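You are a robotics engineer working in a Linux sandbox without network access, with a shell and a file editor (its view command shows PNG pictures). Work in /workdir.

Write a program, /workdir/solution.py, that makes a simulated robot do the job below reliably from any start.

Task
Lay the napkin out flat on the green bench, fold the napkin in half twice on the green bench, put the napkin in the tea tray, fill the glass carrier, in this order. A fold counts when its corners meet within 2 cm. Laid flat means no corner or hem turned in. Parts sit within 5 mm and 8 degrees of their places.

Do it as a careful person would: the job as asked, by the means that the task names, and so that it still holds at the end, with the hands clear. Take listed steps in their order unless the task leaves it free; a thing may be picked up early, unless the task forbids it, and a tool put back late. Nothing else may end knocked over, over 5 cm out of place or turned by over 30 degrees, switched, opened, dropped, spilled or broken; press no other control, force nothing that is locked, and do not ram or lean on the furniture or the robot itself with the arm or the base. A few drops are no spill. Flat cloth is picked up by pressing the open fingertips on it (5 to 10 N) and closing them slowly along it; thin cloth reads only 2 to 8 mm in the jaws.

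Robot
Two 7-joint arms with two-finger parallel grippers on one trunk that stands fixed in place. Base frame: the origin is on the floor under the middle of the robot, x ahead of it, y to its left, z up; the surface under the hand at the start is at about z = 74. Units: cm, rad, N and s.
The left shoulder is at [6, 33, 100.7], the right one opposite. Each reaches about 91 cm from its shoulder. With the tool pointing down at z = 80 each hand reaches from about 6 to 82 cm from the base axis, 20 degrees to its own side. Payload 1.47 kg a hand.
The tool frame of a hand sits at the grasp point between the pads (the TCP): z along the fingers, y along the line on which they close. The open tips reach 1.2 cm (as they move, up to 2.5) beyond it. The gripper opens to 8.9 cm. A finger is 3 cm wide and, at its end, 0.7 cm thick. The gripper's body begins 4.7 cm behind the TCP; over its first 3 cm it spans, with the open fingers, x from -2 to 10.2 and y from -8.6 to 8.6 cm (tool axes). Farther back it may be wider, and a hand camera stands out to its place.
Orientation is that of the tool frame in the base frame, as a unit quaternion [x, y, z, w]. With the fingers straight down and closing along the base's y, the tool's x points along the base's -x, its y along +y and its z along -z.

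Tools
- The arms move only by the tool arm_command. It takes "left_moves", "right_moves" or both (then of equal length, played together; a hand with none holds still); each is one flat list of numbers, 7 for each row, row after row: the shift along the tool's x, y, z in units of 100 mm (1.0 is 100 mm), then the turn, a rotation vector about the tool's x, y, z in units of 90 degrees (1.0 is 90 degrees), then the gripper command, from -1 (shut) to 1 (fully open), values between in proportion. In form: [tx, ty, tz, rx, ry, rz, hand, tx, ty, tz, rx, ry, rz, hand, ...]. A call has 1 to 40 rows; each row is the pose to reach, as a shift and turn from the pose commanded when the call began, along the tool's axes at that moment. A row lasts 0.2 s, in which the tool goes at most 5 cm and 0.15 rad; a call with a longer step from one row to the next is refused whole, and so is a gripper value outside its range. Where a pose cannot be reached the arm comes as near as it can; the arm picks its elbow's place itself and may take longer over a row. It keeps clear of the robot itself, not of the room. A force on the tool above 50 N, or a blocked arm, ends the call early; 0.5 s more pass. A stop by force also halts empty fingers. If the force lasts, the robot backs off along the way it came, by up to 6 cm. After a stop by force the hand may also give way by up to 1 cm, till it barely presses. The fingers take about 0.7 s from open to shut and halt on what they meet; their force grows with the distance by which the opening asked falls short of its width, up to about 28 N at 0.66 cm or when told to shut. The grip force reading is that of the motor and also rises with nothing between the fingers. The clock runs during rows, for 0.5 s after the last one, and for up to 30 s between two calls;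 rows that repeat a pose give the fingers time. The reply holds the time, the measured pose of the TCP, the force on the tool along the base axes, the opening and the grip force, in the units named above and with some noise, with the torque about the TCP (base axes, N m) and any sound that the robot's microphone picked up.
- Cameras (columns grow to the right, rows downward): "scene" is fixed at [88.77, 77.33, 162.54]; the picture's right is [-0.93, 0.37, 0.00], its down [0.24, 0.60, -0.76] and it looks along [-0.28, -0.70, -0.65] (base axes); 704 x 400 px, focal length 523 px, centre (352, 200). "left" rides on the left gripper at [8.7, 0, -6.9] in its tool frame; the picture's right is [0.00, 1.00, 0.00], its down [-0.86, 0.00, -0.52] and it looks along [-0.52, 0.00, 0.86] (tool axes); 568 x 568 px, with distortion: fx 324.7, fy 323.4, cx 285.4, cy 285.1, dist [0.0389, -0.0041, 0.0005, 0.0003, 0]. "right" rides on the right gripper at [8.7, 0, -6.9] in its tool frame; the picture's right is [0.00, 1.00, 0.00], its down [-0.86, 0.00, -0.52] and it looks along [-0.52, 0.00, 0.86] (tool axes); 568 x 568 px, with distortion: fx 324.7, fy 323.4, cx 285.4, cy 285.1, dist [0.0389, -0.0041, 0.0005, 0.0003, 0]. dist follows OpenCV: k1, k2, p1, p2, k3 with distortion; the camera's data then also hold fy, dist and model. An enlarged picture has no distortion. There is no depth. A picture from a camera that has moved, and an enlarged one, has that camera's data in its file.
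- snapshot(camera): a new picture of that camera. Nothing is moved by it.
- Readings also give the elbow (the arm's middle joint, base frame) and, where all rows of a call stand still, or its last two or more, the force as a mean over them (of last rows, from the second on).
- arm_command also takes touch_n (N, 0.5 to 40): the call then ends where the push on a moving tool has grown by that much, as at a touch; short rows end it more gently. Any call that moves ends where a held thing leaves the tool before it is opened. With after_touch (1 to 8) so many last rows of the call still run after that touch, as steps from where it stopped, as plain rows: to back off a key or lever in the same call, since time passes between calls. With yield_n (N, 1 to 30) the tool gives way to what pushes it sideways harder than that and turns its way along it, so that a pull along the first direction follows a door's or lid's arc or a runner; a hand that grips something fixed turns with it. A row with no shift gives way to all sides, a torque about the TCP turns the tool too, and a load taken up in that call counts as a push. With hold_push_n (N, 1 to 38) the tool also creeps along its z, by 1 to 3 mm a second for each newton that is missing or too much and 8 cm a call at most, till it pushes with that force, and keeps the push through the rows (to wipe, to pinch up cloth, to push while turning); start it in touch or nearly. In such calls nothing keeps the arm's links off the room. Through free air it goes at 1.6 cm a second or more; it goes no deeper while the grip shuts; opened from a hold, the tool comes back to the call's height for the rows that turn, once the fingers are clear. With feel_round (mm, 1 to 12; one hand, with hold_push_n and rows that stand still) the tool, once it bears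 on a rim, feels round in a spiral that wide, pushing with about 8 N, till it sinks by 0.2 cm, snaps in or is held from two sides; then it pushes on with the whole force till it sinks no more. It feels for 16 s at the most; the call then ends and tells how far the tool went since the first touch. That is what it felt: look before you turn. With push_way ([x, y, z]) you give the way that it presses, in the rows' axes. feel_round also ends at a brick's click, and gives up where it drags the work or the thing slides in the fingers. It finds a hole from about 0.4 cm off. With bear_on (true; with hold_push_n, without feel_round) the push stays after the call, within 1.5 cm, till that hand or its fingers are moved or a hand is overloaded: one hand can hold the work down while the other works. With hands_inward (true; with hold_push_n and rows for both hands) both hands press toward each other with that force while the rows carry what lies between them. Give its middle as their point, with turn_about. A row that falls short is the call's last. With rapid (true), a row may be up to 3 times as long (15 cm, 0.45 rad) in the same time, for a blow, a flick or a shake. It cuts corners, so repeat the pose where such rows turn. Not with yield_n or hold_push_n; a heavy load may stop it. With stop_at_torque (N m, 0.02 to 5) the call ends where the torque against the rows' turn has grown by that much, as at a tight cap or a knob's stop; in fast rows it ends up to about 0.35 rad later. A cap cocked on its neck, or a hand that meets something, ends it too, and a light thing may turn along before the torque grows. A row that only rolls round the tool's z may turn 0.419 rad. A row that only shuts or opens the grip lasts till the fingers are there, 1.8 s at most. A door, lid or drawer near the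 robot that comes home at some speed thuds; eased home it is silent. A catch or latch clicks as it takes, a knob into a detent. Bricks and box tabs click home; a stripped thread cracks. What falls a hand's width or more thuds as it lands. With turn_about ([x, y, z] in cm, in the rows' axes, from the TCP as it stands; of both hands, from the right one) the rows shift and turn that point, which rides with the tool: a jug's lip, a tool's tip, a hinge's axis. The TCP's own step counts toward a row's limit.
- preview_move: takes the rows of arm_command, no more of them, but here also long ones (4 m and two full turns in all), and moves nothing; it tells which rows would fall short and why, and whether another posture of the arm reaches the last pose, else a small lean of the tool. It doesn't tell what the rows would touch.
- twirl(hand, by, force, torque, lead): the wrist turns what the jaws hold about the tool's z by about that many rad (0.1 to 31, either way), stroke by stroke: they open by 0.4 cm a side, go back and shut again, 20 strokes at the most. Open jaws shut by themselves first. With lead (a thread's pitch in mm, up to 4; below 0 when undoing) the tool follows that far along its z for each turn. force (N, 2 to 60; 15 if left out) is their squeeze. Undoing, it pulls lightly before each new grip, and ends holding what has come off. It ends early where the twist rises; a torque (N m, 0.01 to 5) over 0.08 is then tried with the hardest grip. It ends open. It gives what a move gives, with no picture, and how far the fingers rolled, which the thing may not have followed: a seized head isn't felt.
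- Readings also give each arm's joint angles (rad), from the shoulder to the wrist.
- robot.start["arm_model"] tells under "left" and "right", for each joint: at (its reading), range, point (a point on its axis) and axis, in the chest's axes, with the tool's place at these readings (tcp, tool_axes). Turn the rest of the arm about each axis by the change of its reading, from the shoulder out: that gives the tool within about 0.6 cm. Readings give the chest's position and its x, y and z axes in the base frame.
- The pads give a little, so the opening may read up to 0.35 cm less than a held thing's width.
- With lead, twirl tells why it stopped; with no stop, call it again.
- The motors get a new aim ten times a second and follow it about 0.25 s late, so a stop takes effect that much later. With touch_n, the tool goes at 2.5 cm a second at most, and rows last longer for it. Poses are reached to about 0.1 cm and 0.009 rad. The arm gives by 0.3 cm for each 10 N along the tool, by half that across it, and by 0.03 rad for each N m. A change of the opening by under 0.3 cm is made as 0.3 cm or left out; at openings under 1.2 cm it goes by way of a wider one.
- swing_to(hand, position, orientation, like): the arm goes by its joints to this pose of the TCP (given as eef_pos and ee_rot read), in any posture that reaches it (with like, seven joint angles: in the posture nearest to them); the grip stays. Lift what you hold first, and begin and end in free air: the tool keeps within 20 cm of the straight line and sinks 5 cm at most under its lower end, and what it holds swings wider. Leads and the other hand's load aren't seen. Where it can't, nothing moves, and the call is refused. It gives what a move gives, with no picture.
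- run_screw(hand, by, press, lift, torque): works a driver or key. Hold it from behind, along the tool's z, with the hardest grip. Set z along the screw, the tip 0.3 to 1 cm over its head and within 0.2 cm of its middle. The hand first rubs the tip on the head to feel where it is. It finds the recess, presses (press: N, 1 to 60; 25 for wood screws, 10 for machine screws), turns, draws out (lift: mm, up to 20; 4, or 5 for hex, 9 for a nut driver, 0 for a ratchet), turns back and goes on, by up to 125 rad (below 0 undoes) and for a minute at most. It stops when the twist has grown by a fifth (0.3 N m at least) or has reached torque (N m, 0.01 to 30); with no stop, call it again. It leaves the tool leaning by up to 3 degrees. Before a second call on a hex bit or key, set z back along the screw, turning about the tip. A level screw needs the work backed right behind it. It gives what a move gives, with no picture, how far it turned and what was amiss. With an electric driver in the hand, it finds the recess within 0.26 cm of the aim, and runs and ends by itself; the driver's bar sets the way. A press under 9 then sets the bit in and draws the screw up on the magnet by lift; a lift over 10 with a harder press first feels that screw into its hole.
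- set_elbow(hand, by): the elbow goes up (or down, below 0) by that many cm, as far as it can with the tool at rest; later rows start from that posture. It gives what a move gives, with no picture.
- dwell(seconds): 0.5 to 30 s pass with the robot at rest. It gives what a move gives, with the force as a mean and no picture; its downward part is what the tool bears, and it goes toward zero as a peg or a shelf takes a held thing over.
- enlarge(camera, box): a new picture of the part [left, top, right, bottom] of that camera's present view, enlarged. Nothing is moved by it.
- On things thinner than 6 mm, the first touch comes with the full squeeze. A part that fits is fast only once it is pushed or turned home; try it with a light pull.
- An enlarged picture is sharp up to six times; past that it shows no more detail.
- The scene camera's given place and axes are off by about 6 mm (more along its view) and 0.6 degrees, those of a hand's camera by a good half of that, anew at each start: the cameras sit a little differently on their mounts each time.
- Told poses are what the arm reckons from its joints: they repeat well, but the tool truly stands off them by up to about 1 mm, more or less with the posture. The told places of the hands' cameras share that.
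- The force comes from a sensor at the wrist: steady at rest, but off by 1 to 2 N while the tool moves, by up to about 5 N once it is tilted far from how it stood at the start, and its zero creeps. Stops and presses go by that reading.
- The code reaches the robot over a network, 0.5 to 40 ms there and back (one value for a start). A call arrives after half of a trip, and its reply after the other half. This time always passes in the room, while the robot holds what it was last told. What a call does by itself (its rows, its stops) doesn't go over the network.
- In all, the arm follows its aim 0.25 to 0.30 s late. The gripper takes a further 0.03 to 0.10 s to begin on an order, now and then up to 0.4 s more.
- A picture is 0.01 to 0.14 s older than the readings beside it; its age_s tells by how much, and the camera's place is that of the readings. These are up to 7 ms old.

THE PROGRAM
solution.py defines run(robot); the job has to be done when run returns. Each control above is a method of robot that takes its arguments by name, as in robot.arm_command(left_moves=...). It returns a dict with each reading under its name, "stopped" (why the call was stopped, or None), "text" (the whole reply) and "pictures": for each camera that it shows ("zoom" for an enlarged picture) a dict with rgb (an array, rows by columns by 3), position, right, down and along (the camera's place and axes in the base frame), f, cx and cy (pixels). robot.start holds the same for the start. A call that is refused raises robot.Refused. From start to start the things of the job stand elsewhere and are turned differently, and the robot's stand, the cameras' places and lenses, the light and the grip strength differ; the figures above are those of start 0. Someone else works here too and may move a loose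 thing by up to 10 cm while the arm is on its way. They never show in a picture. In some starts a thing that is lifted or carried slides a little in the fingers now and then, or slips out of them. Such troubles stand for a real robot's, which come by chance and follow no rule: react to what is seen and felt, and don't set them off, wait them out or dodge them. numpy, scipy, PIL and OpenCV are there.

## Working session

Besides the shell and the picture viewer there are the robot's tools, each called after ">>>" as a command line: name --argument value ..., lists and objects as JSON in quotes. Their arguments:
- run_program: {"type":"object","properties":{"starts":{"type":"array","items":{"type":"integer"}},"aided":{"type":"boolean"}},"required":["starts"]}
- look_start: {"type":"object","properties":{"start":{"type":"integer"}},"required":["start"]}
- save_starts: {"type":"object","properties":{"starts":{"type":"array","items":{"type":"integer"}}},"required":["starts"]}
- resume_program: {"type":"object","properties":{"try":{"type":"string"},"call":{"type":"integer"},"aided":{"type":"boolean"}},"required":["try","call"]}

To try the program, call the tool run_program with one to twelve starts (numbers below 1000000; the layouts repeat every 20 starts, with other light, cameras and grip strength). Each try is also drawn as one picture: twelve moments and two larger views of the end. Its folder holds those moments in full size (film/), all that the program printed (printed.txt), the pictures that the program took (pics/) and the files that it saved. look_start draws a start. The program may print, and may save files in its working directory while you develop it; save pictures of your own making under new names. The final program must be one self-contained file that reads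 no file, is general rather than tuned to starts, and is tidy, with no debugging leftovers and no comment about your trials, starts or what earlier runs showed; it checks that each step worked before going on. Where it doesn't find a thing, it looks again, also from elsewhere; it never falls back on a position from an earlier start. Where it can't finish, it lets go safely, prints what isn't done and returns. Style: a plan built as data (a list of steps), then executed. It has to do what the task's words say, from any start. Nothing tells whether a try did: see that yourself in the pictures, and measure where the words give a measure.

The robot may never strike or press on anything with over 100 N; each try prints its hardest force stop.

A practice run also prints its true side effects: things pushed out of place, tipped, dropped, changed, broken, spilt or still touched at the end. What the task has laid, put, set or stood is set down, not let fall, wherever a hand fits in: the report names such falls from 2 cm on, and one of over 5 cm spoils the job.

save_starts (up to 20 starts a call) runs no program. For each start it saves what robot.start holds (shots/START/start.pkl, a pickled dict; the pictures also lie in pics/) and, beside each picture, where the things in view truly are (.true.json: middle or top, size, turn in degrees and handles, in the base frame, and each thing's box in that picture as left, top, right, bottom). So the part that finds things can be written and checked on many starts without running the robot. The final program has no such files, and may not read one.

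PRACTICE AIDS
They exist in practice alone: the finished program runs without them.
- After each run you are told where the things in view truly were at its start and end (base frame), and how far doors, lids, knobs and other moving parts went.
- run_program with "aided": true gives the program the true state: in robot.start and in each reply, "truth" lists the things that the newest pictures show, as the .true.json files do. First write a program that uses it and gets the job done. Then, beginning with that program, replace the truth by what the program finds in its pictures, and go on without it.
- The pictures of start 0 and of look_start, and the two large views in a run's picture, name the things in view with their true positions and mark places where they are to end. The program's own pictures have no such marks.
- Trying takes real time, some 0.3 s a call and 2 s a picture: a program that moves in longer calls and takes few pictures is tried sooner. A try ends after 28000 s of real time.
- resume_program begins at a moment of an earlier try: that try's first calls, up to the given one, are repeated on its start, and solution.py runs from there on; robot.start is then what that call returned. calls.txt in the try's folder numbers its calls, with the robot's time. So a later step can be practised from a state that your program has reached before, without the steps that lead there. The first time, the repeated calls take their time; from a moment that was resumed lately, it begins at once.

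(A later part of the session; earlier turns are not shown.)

View /workdir/runs/096_start201/film.png

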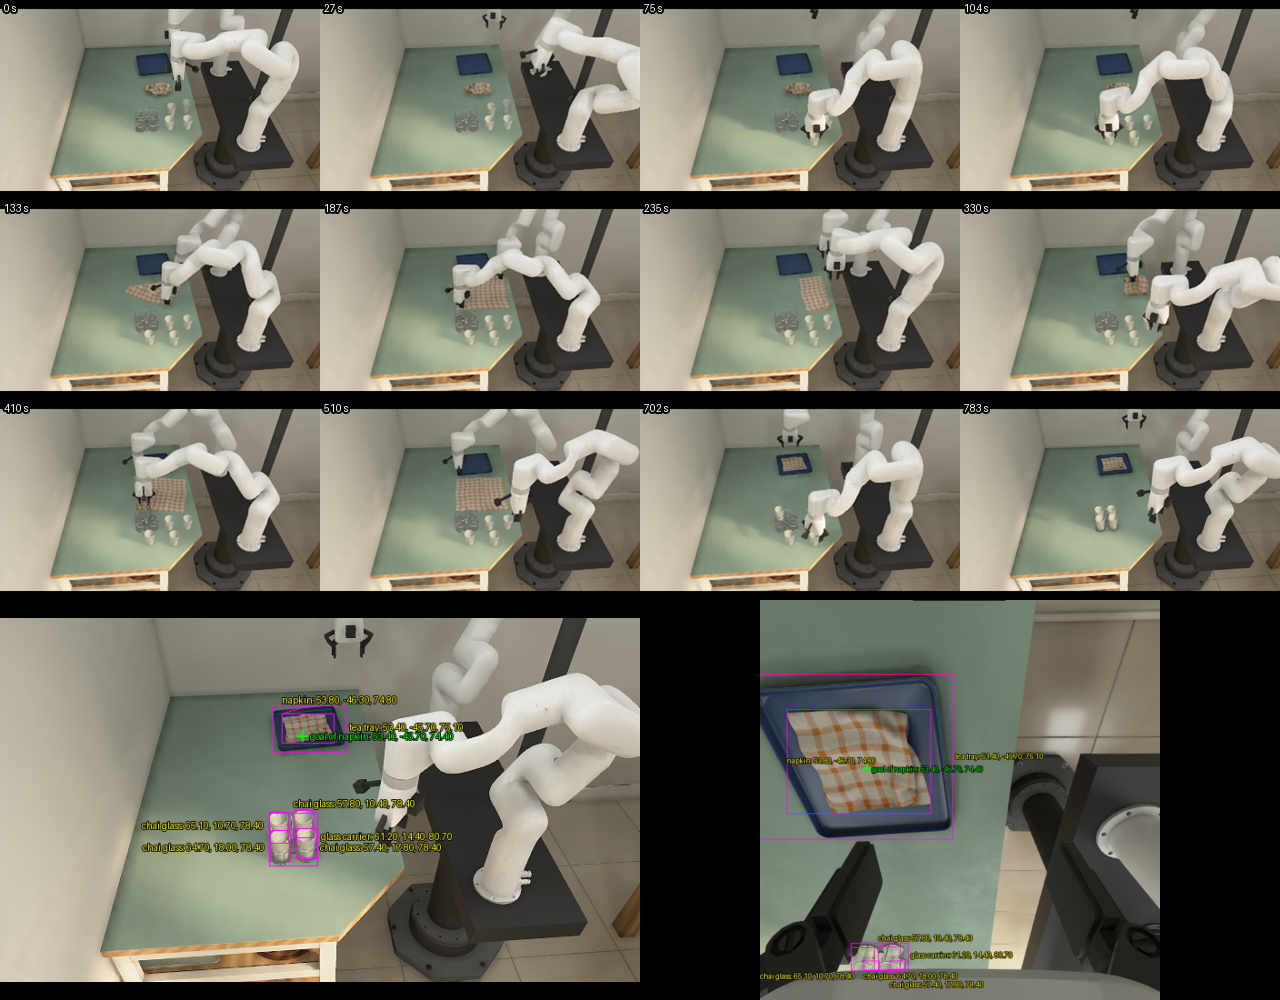

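View /workdir/runs/096_start217/film.png

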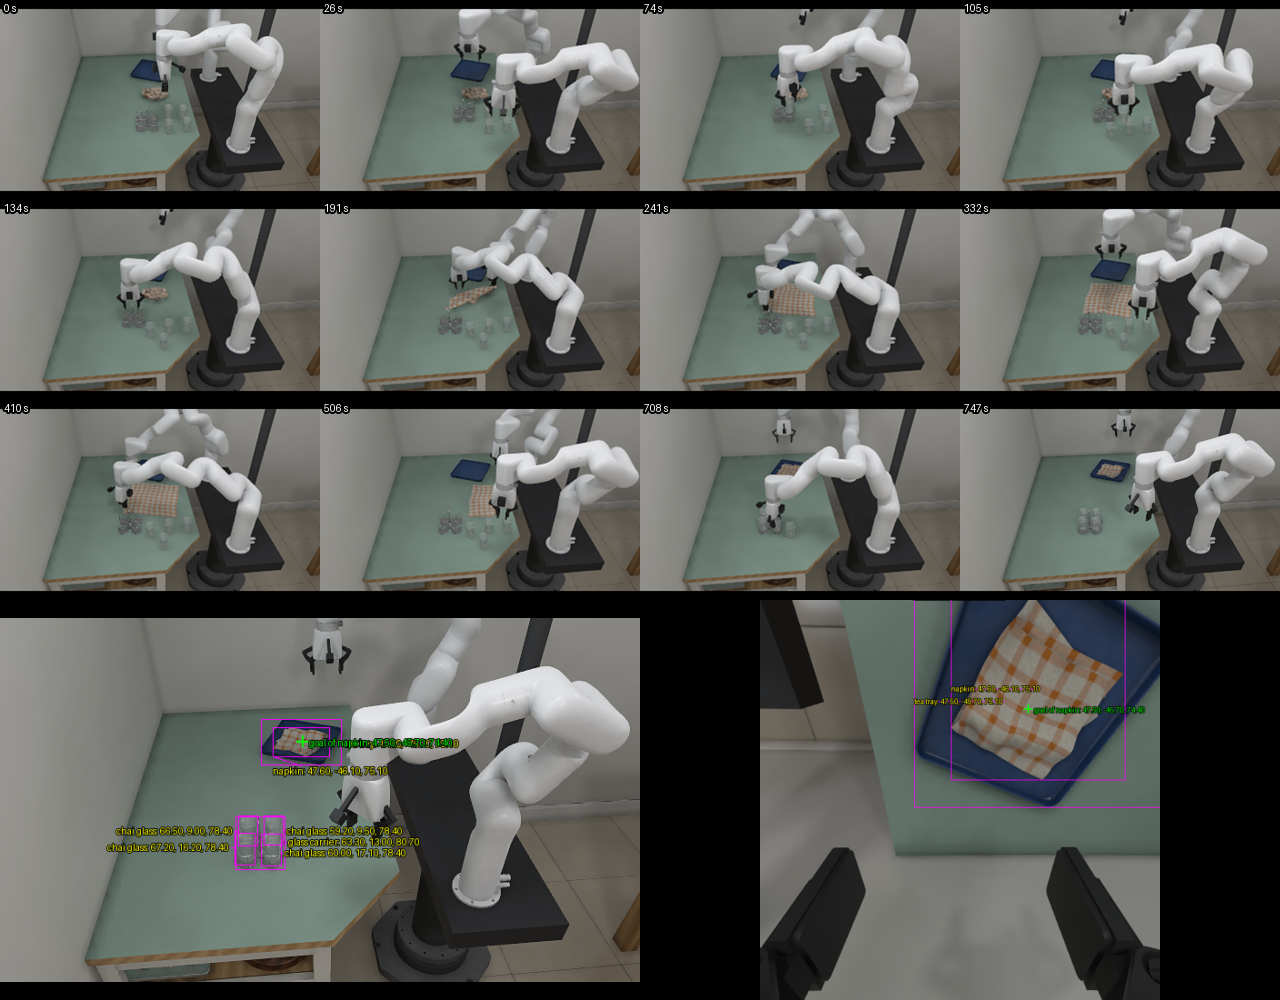

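View /workdir/runs/096_start216/film.png

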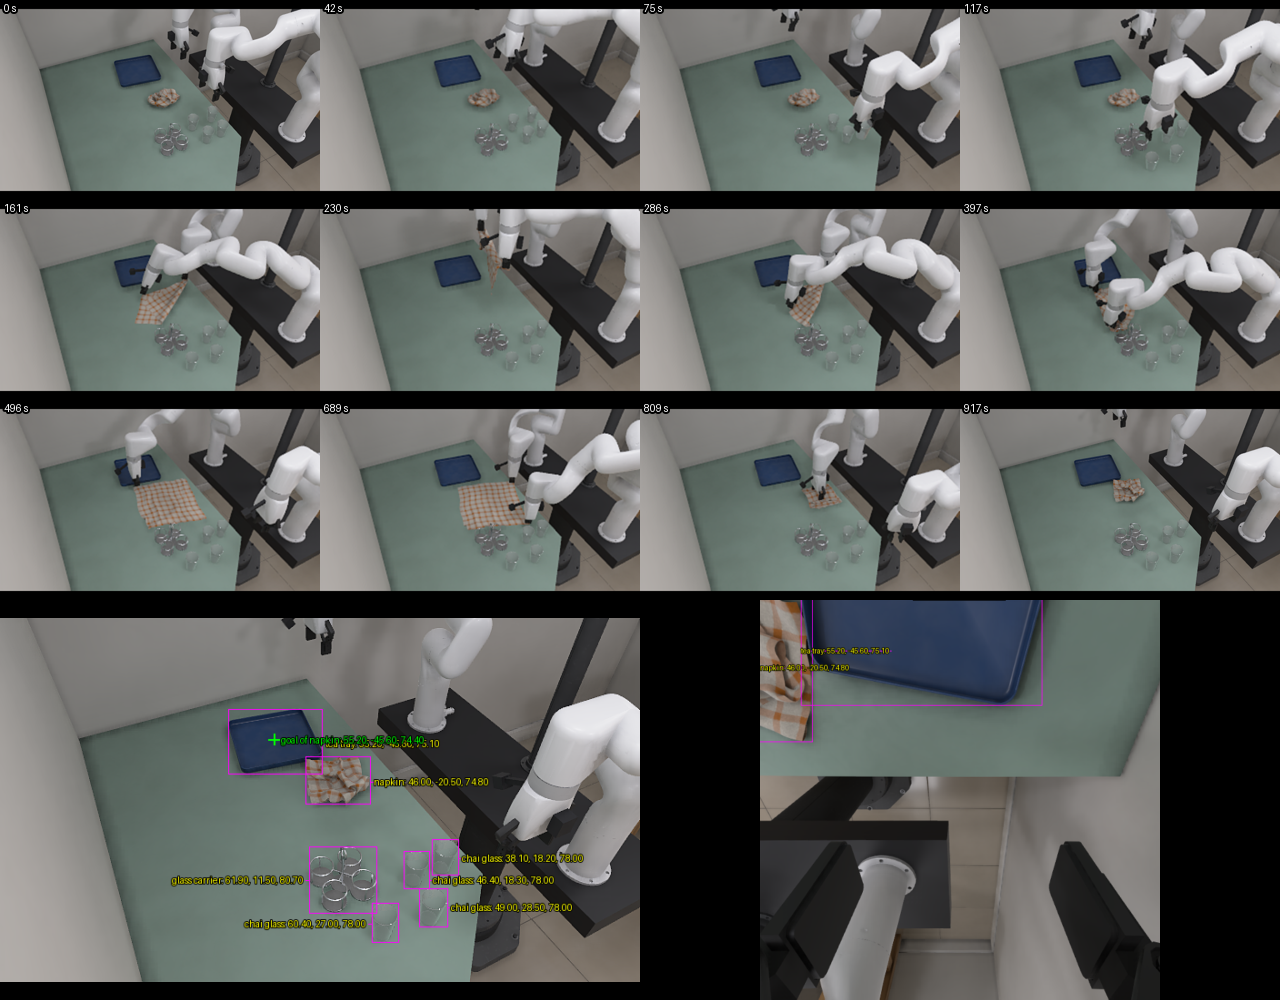

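View /workdir/runs/096_start204/film.png

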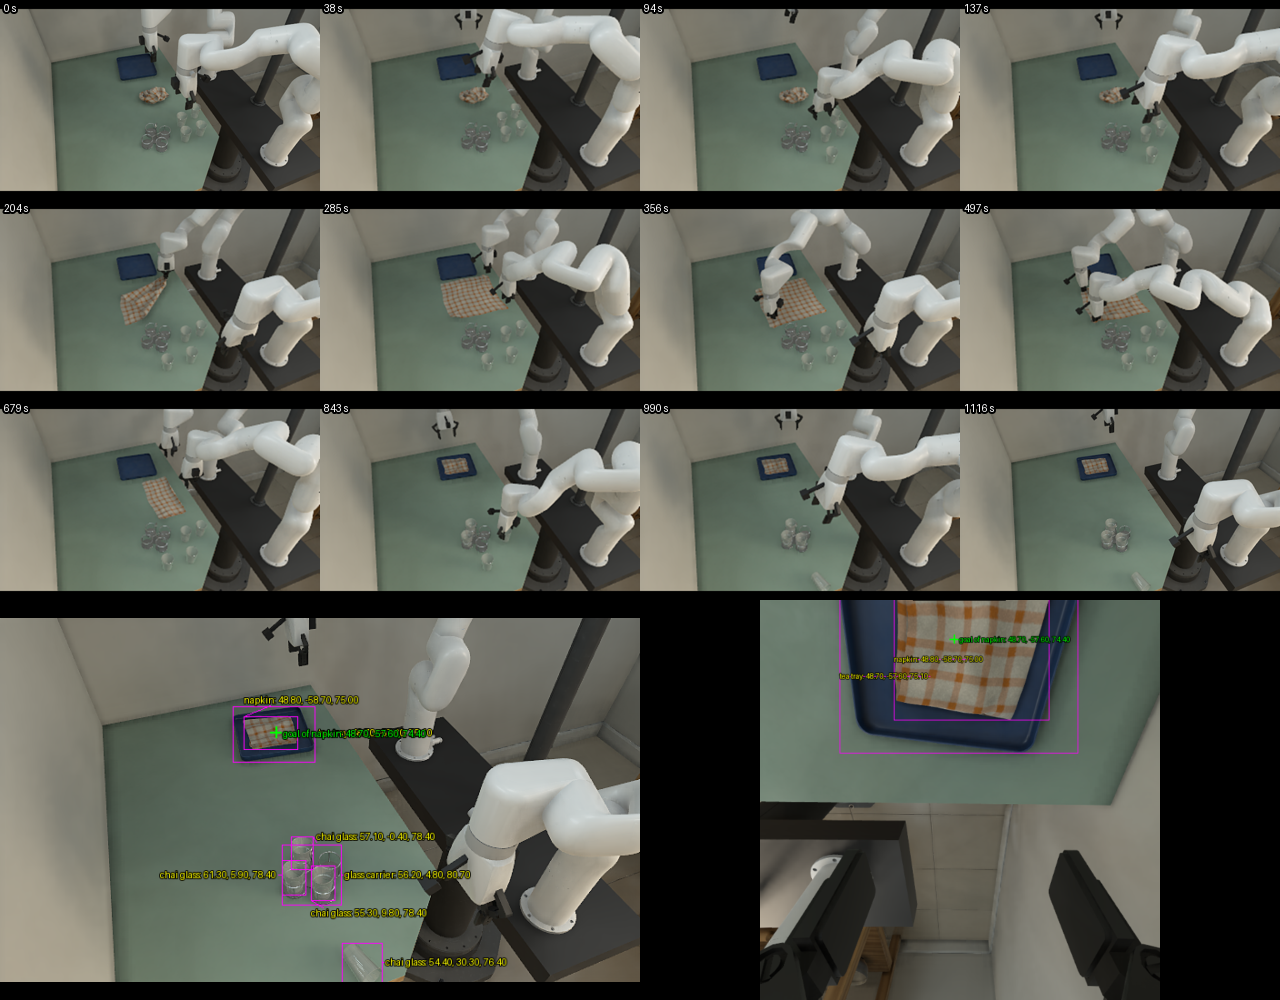

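```bash
cd /workdir; ls runs/096_start217; for s in 201 216 217 204; do echo "== $s"; cat runs/096_start$s/printed.txt | cut -c1-220 | tail -40; done
```

```text
calls.txt
film
film.png
pics
printed.txt
solution.py
== 201
108 s, make room for the napkin: done
196 s, lay the napkin out flat: done
243 s, fold the napkin in half: done
276 s, fold the napkin in half again: some 2.9 cm off
347 s, put the napkin in the tray: some 4.0 cm off, once more
347 s, make room for the napkin: done
555 s, lay the napkin out flat: done
592 s, fold the napkin in half: done
632 s, fold the napkin in half again: some 4.6 cm off
660 s, put the napkin in the tray: some 4.8 cm off
691 s, stand glass 1 in the carrier: done
720 s, stand glass 2 in the carrier: done
750 s, stand glass 3 in the carrier: done
779 s, stand glass 4 in the carrier: done
Not done: fold the napkin in half again (some 4.6 cm off); put the napkin in the tray (some 4.8 cm off)
== 216
115 s, make room for the napkin: done
640 s, lay the napkin out flat: some 1.8 cm off
677 s, fold the napkin in half: the napkin does not lie smooth, once more
677 s, make room for the napkin: done
706 s, lay the napkin out flat: some 1.9 cm off
742 s, fold the napkin in half: done
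777 s, fold the napkin in half again: some 3.9 cm off
846 s, put the napkin in the tray: the napkin hangs over the tray's rim, once more
846 s, make room for the napkin: done
Not done: lay the napkin out flat (the napkin did not come to lie flat); fold the napkin in half; fold the napkin in half again; put the napkin in the tray; stand glass 1 in the carrier; stand glass 2 in the carrier; sta
== 217
155 s, make room for the napkin: done
301 s, lay the napkin out flat: done
368 s, fold the napkin in half: done, once more
368 s, make room for the napkin: done
440 s, lay the napkin out flat: done
513 s, fold the napkin in half: done
546 s, fold the napkin in half again: some 2.8 cm off
619 s, put the napkin in the tray: some 7.2 cm off
654 s, stand glass 1 in the carrier: done
682 s, stand glass 2 in the carrier: done
712 s, stand glass 3 in the carrier: done
744 s, stand glass 4 in the carrier: done
Not done: fold the napkin in half again (some 2.8 cm off); put the napkin in the tray (some 7.2 cm off)
== 204
94 s, make room for the napkin: the hand did not get round the glass, once more
96 s, make room for the napkin: a glass is no longer where it stood, once more
186 s, make room for the napkin: done
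623 s, lay the napkin out flat: done
685 s, fold the napkin in half: done
718 s, fold the napkin in half again: done
769 s, put the napkin in the tray: some 2.6 cm off
800 s, stand glass 1 in the carrier: done
832 s, stand glass 2 in the carrier: done
862 s, stand glass 3 in the carrier: done
878 s, stand glass 4 in the carrier: a glass slipped from the fingers, once more
955 s, stand glass 4 in the carrier: a glass slipped from the fingers, once more
1024 s, stand glass 4 in the carrier: no glass was found standing on the bench, once more
Not done: put the napkin in the tray (some 2.6 cm off); stand glass 4 in the carrier (no glass was found standing on the bench)
```

```bash
cd /workdir; for s in 200 202 205 206 207 209 212 214; do echo "== $s"; grep -v "make room\|stand glass . in the carrier: done" runs/096_start$s/printed.txt | cut -c1-160; done; grep -n "PATIENCE" solution.py
```

```text
== 200
563 s, lay the napkin out flat: done
609 s, fold the napkin in half: done
644 s, fold the napkin in half again: some 4.3 cm off
674 s, put the napkin in the tray: some 4.4 cm off
Not done: fold the napkin in half again (some 4.3 cm off); put the napkin in the tray (some 4.4 cm off)
== 202
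229 s, lay the napkin out flat: done
265 s, fold the napkin in half: done
299 s, fold the napkin in half again: some 3.0 cm off
348 s, put the napkin in the tray: some 2.4 cm off
366 s, stand glass 1 in the carrier: a glass slipped from the fingers, once more
521 s, stand glass 4 in the carrier: a glass slipped from the fingers, once more
Not done: fold the napkin in half again (some 3.0 cm off); put the napkin in the tray (some 2.4 cm off)
== 205
292 s, lay the napkin out flat: done
355 s, fold the napkin in half: some 2.7 cm off, once more
666 s, lay the napkin out flat: some 1.8 cm off
701 s, fold the napkin in half: done
735 s, fold the napkin in half again: done
764 s, put the napkin in the tray: some 3.9 cm off
Not done: lay the napkin out flat (some 1.8 cm off); put the napkin in the tray (some 3.9 cm off)
== 206
411 s, lay the napkin out flat: done
446 s, fold the napkin in half: the napkin does not lie smooth, once more
469 s, lay the napkin out flat: done
508 s, fold the napkin in half: some 4.3 cm off, once more
643 s, lay the napkin out flat: done
682 s, fold the napkin in half: done
724 s, fold the napkin in half again: some 4.3 cm off
794 s, put the napkin in the tray: some 4.9 cm off
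Not done: fold the napkin in half again (some 4.3 cm off); put the napkin in the tray (some 4.9 cm off)
== 207
314 s, lay the napkin out flat: done
353 s, fold the napkin in half: done
386 s, fold the napkin in half again: some 2.6 cm off
436 s, put the napkin in the tray: some 15.6 cm off, once more
641 s, lay the napkin out flat: some 1.3 cm off
683 s, fold the napkin in half: done
717 s, fold the napkin in half again: done
788 s, put the napkin in the tray: some 31.3 cm off
808 s, stand glass 1 in the carrier: a glass slipped from the fingers, once more
Not done: lay the napkin out flat (some 1.3 cm off); put the napkin in the tray (some 31.3 cm off)
== 209
178 s, lay the napkin out flat: done
251 s, fold the napkin in half: done
289 s, fold the napkin in half again: some 4.7 cm off, once more
548 s, lay the napkin out flat: done
581 s, fold the napkin in half: the napkin does not lie smooth, once more
605 s, lay the napkin out flat: done
674 s, fold the napkin in half: done
752 s, fold the napkin in half again: the fingers got no even hold on the folded napkin, once more
819 s, lay the napkin out flat: done
895 s, fold the napkin in half: some 2.1 cm off
936 s, fold the napkin in half again: some 4.5 cm off
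987 s, put the napkin in the tray: some 4.7 cm off
Not done: fold the napkin in half (some 2.1 cm off); fold the napkin in half again (some 4.5 cm off); put the napkin in the tray (some 4.7 cm off)
== 212
243 s, lay the napkin out flat: done
284 s, fold the napkin in half: done
345 s, fold the napkin in half again: some 3.2 cm off, once more
715 s, lay the napkin out flat: done
757 s, fold the napkin in half: done
790 s, fold the napkin in half again: some 2.5 cm off
823 s, put the napkin in the tray: some 2.2 cm off
Not done: fold the napkin in half again (some 2.5 cm off); put the napkin in the tray (some 2.2 cm off)
== 214
206 s, lay the napkin out flat: done
286 s, fold the napkin in half: done
330 s, fold the napkin in half again: some 3.2 cm off, once more
601 s, lay the napkin out flat: done
673 s, fold the napkin in half: done
711 s, fold the napkin in half again: some 2.3 cm off
779 s, put the napkin in the tray: rumpled
Not done: fold the napkin in half again (some 2.3 cm off); put the napkin in the tray (rumpled)
29:PATIENCE, OVERTIME = 580.0, 330.0   # s: uneven folds are made anew for so long, and the last one gets so much more
1364:            late = max(0.0, self.arms.clock - PATIENCE)
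2155:            off, spent = step.measure() if step.measure else 0.0, bench.arms.clock / PATIENCE
2163:            if step.tries == 0 or step.back_to and bench.arms.clock > PATIENCE + OVERTIME:
```

```bash
cd /workdir; ls parts; cat parts/pb*.py
```

```text
p1_geometry.py
p2_view.py
p3_cloth.py
p4_things.py
p5_arms.py
p6_bench.py
p7_pinch.py
p8_napkin.py
p9_fold.py
pa_glasses.py
pb_plan.py
# ---------------------------------------------------------------- the plan
@dataclass
class Step:
    """A part of the job. Its act raises a Failure if it goes wrong; its measure tells by how many cm it is off."""
    name: str
    act: object
    back_to: str = None     # the step to begin again with; by default itself
    tries: int = 3
    measure: object = None
    limit: float = 0.0      # how far off it may be
    aim: float = np.inf     # what is farther off than this is made anew, while there is time


def make_plan(spreader, folder, loader):
    room = "make room for the napkin"
    return [Step(room, loader.make_room, tries=8),
            Step("lay the napkin out flat", folder.lay_out, room, 8, spreader.stray, 1.2),
            Step("fold the napkin in half", folder.fold_once, room, 8, folder.gap, MEET, 1.25),
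            Step("fold the napkin in half again", folder.fold_again, room, 8, folder.gap, MEET, 2.75),
            Step("put the napkin in the tray", folder.put_in_tray, room, 8, folder.gap, MEET, 2.9),
            *(Step(f"stand glass {number} in the carrier", loader.load_glass, tries=4) for number in (1, 2, 3, 4))]


def execute(plan, bench, let_go):
    """Do the steps in order, going back where one goes wrong. Returns what is not done."""
    names, amiss, index = [step.name for step in plan], {}, 0
    while index < len(plan):
        step = plan[index]
        try:
            if not bench.known:
                bench.survey()
            step.act()
            off, spent = step.measure() if step.measure else 0.0, bench.arms.clock / PATIENCE
            amiss[index] = None if off <= step.limit else f"some {off:.1f} cm off" if off < np.inf else "rumpled"
            again = spent < 1 and off > step.aim + 0.5 * spent
            trace("EST", ["room", "flat", "strip", "stack", "tray", *"1234"][index], off)  # DBG
            if index == 1: trace("FLAT", 0, own().tolist() if own() is not None else None)  # DBG
        except Exception as failure:
            import traceback; trace("FAIL", failure if isinstance(failure, Failure) else "EXC " + traceback.format_exc())  # DBG
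            amiss[index], again = str(failure), True
            let_go()
            bench.known &= not isinstance(failure, Moved)
            step.tries -= 1
            if step.tries == 0 or step.back_to and bench.arms.clock > PATIENCE + OVERTIME:
                break
        print(f"{bench.arms.clock:.0f} s, {step.name}: {amiss[index] or 'done'}{', once more' if again else ''}")
        if again and index in (2, 3, 4): trace("UNFOLD", step.name)  # DBG
        index = names.index(step.back_to or step.name) if again else index + 1
    return [f"{name} ({amiss[k]})" for k, name in enumerate(names[:index + 1]) if amiss[k]] + names[index + 1:]


def run(robot):
    robot = Spy(robot)  # DBG
    arms = Arms(robot)
    bench = Bench(arms)
    spreader, loader = Spreader(arms, bench), Loader(arms, bench)

    def let_go():
        loader.give_up()
        spreader.give_up()

    undone = execute(make_plan(spreader, Folder(arms, bench, spreader), loader), bench, let_go)
    for hand in HANDS:
        arms.park(hand)
    print("Not done: " + "; ".join(undone) if undone else "The job is done.")
```

```bash
cd /workdir; cmp solution.py runs/096_start201/solution.py && echo "identical to the tested file"; python3 -c "import solution; print(callable(solution.run))"; grep -n "open(\|pickle\|np.load\|imread\|truth" solution.py | head
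```

```text
identical to the tested file
True
```

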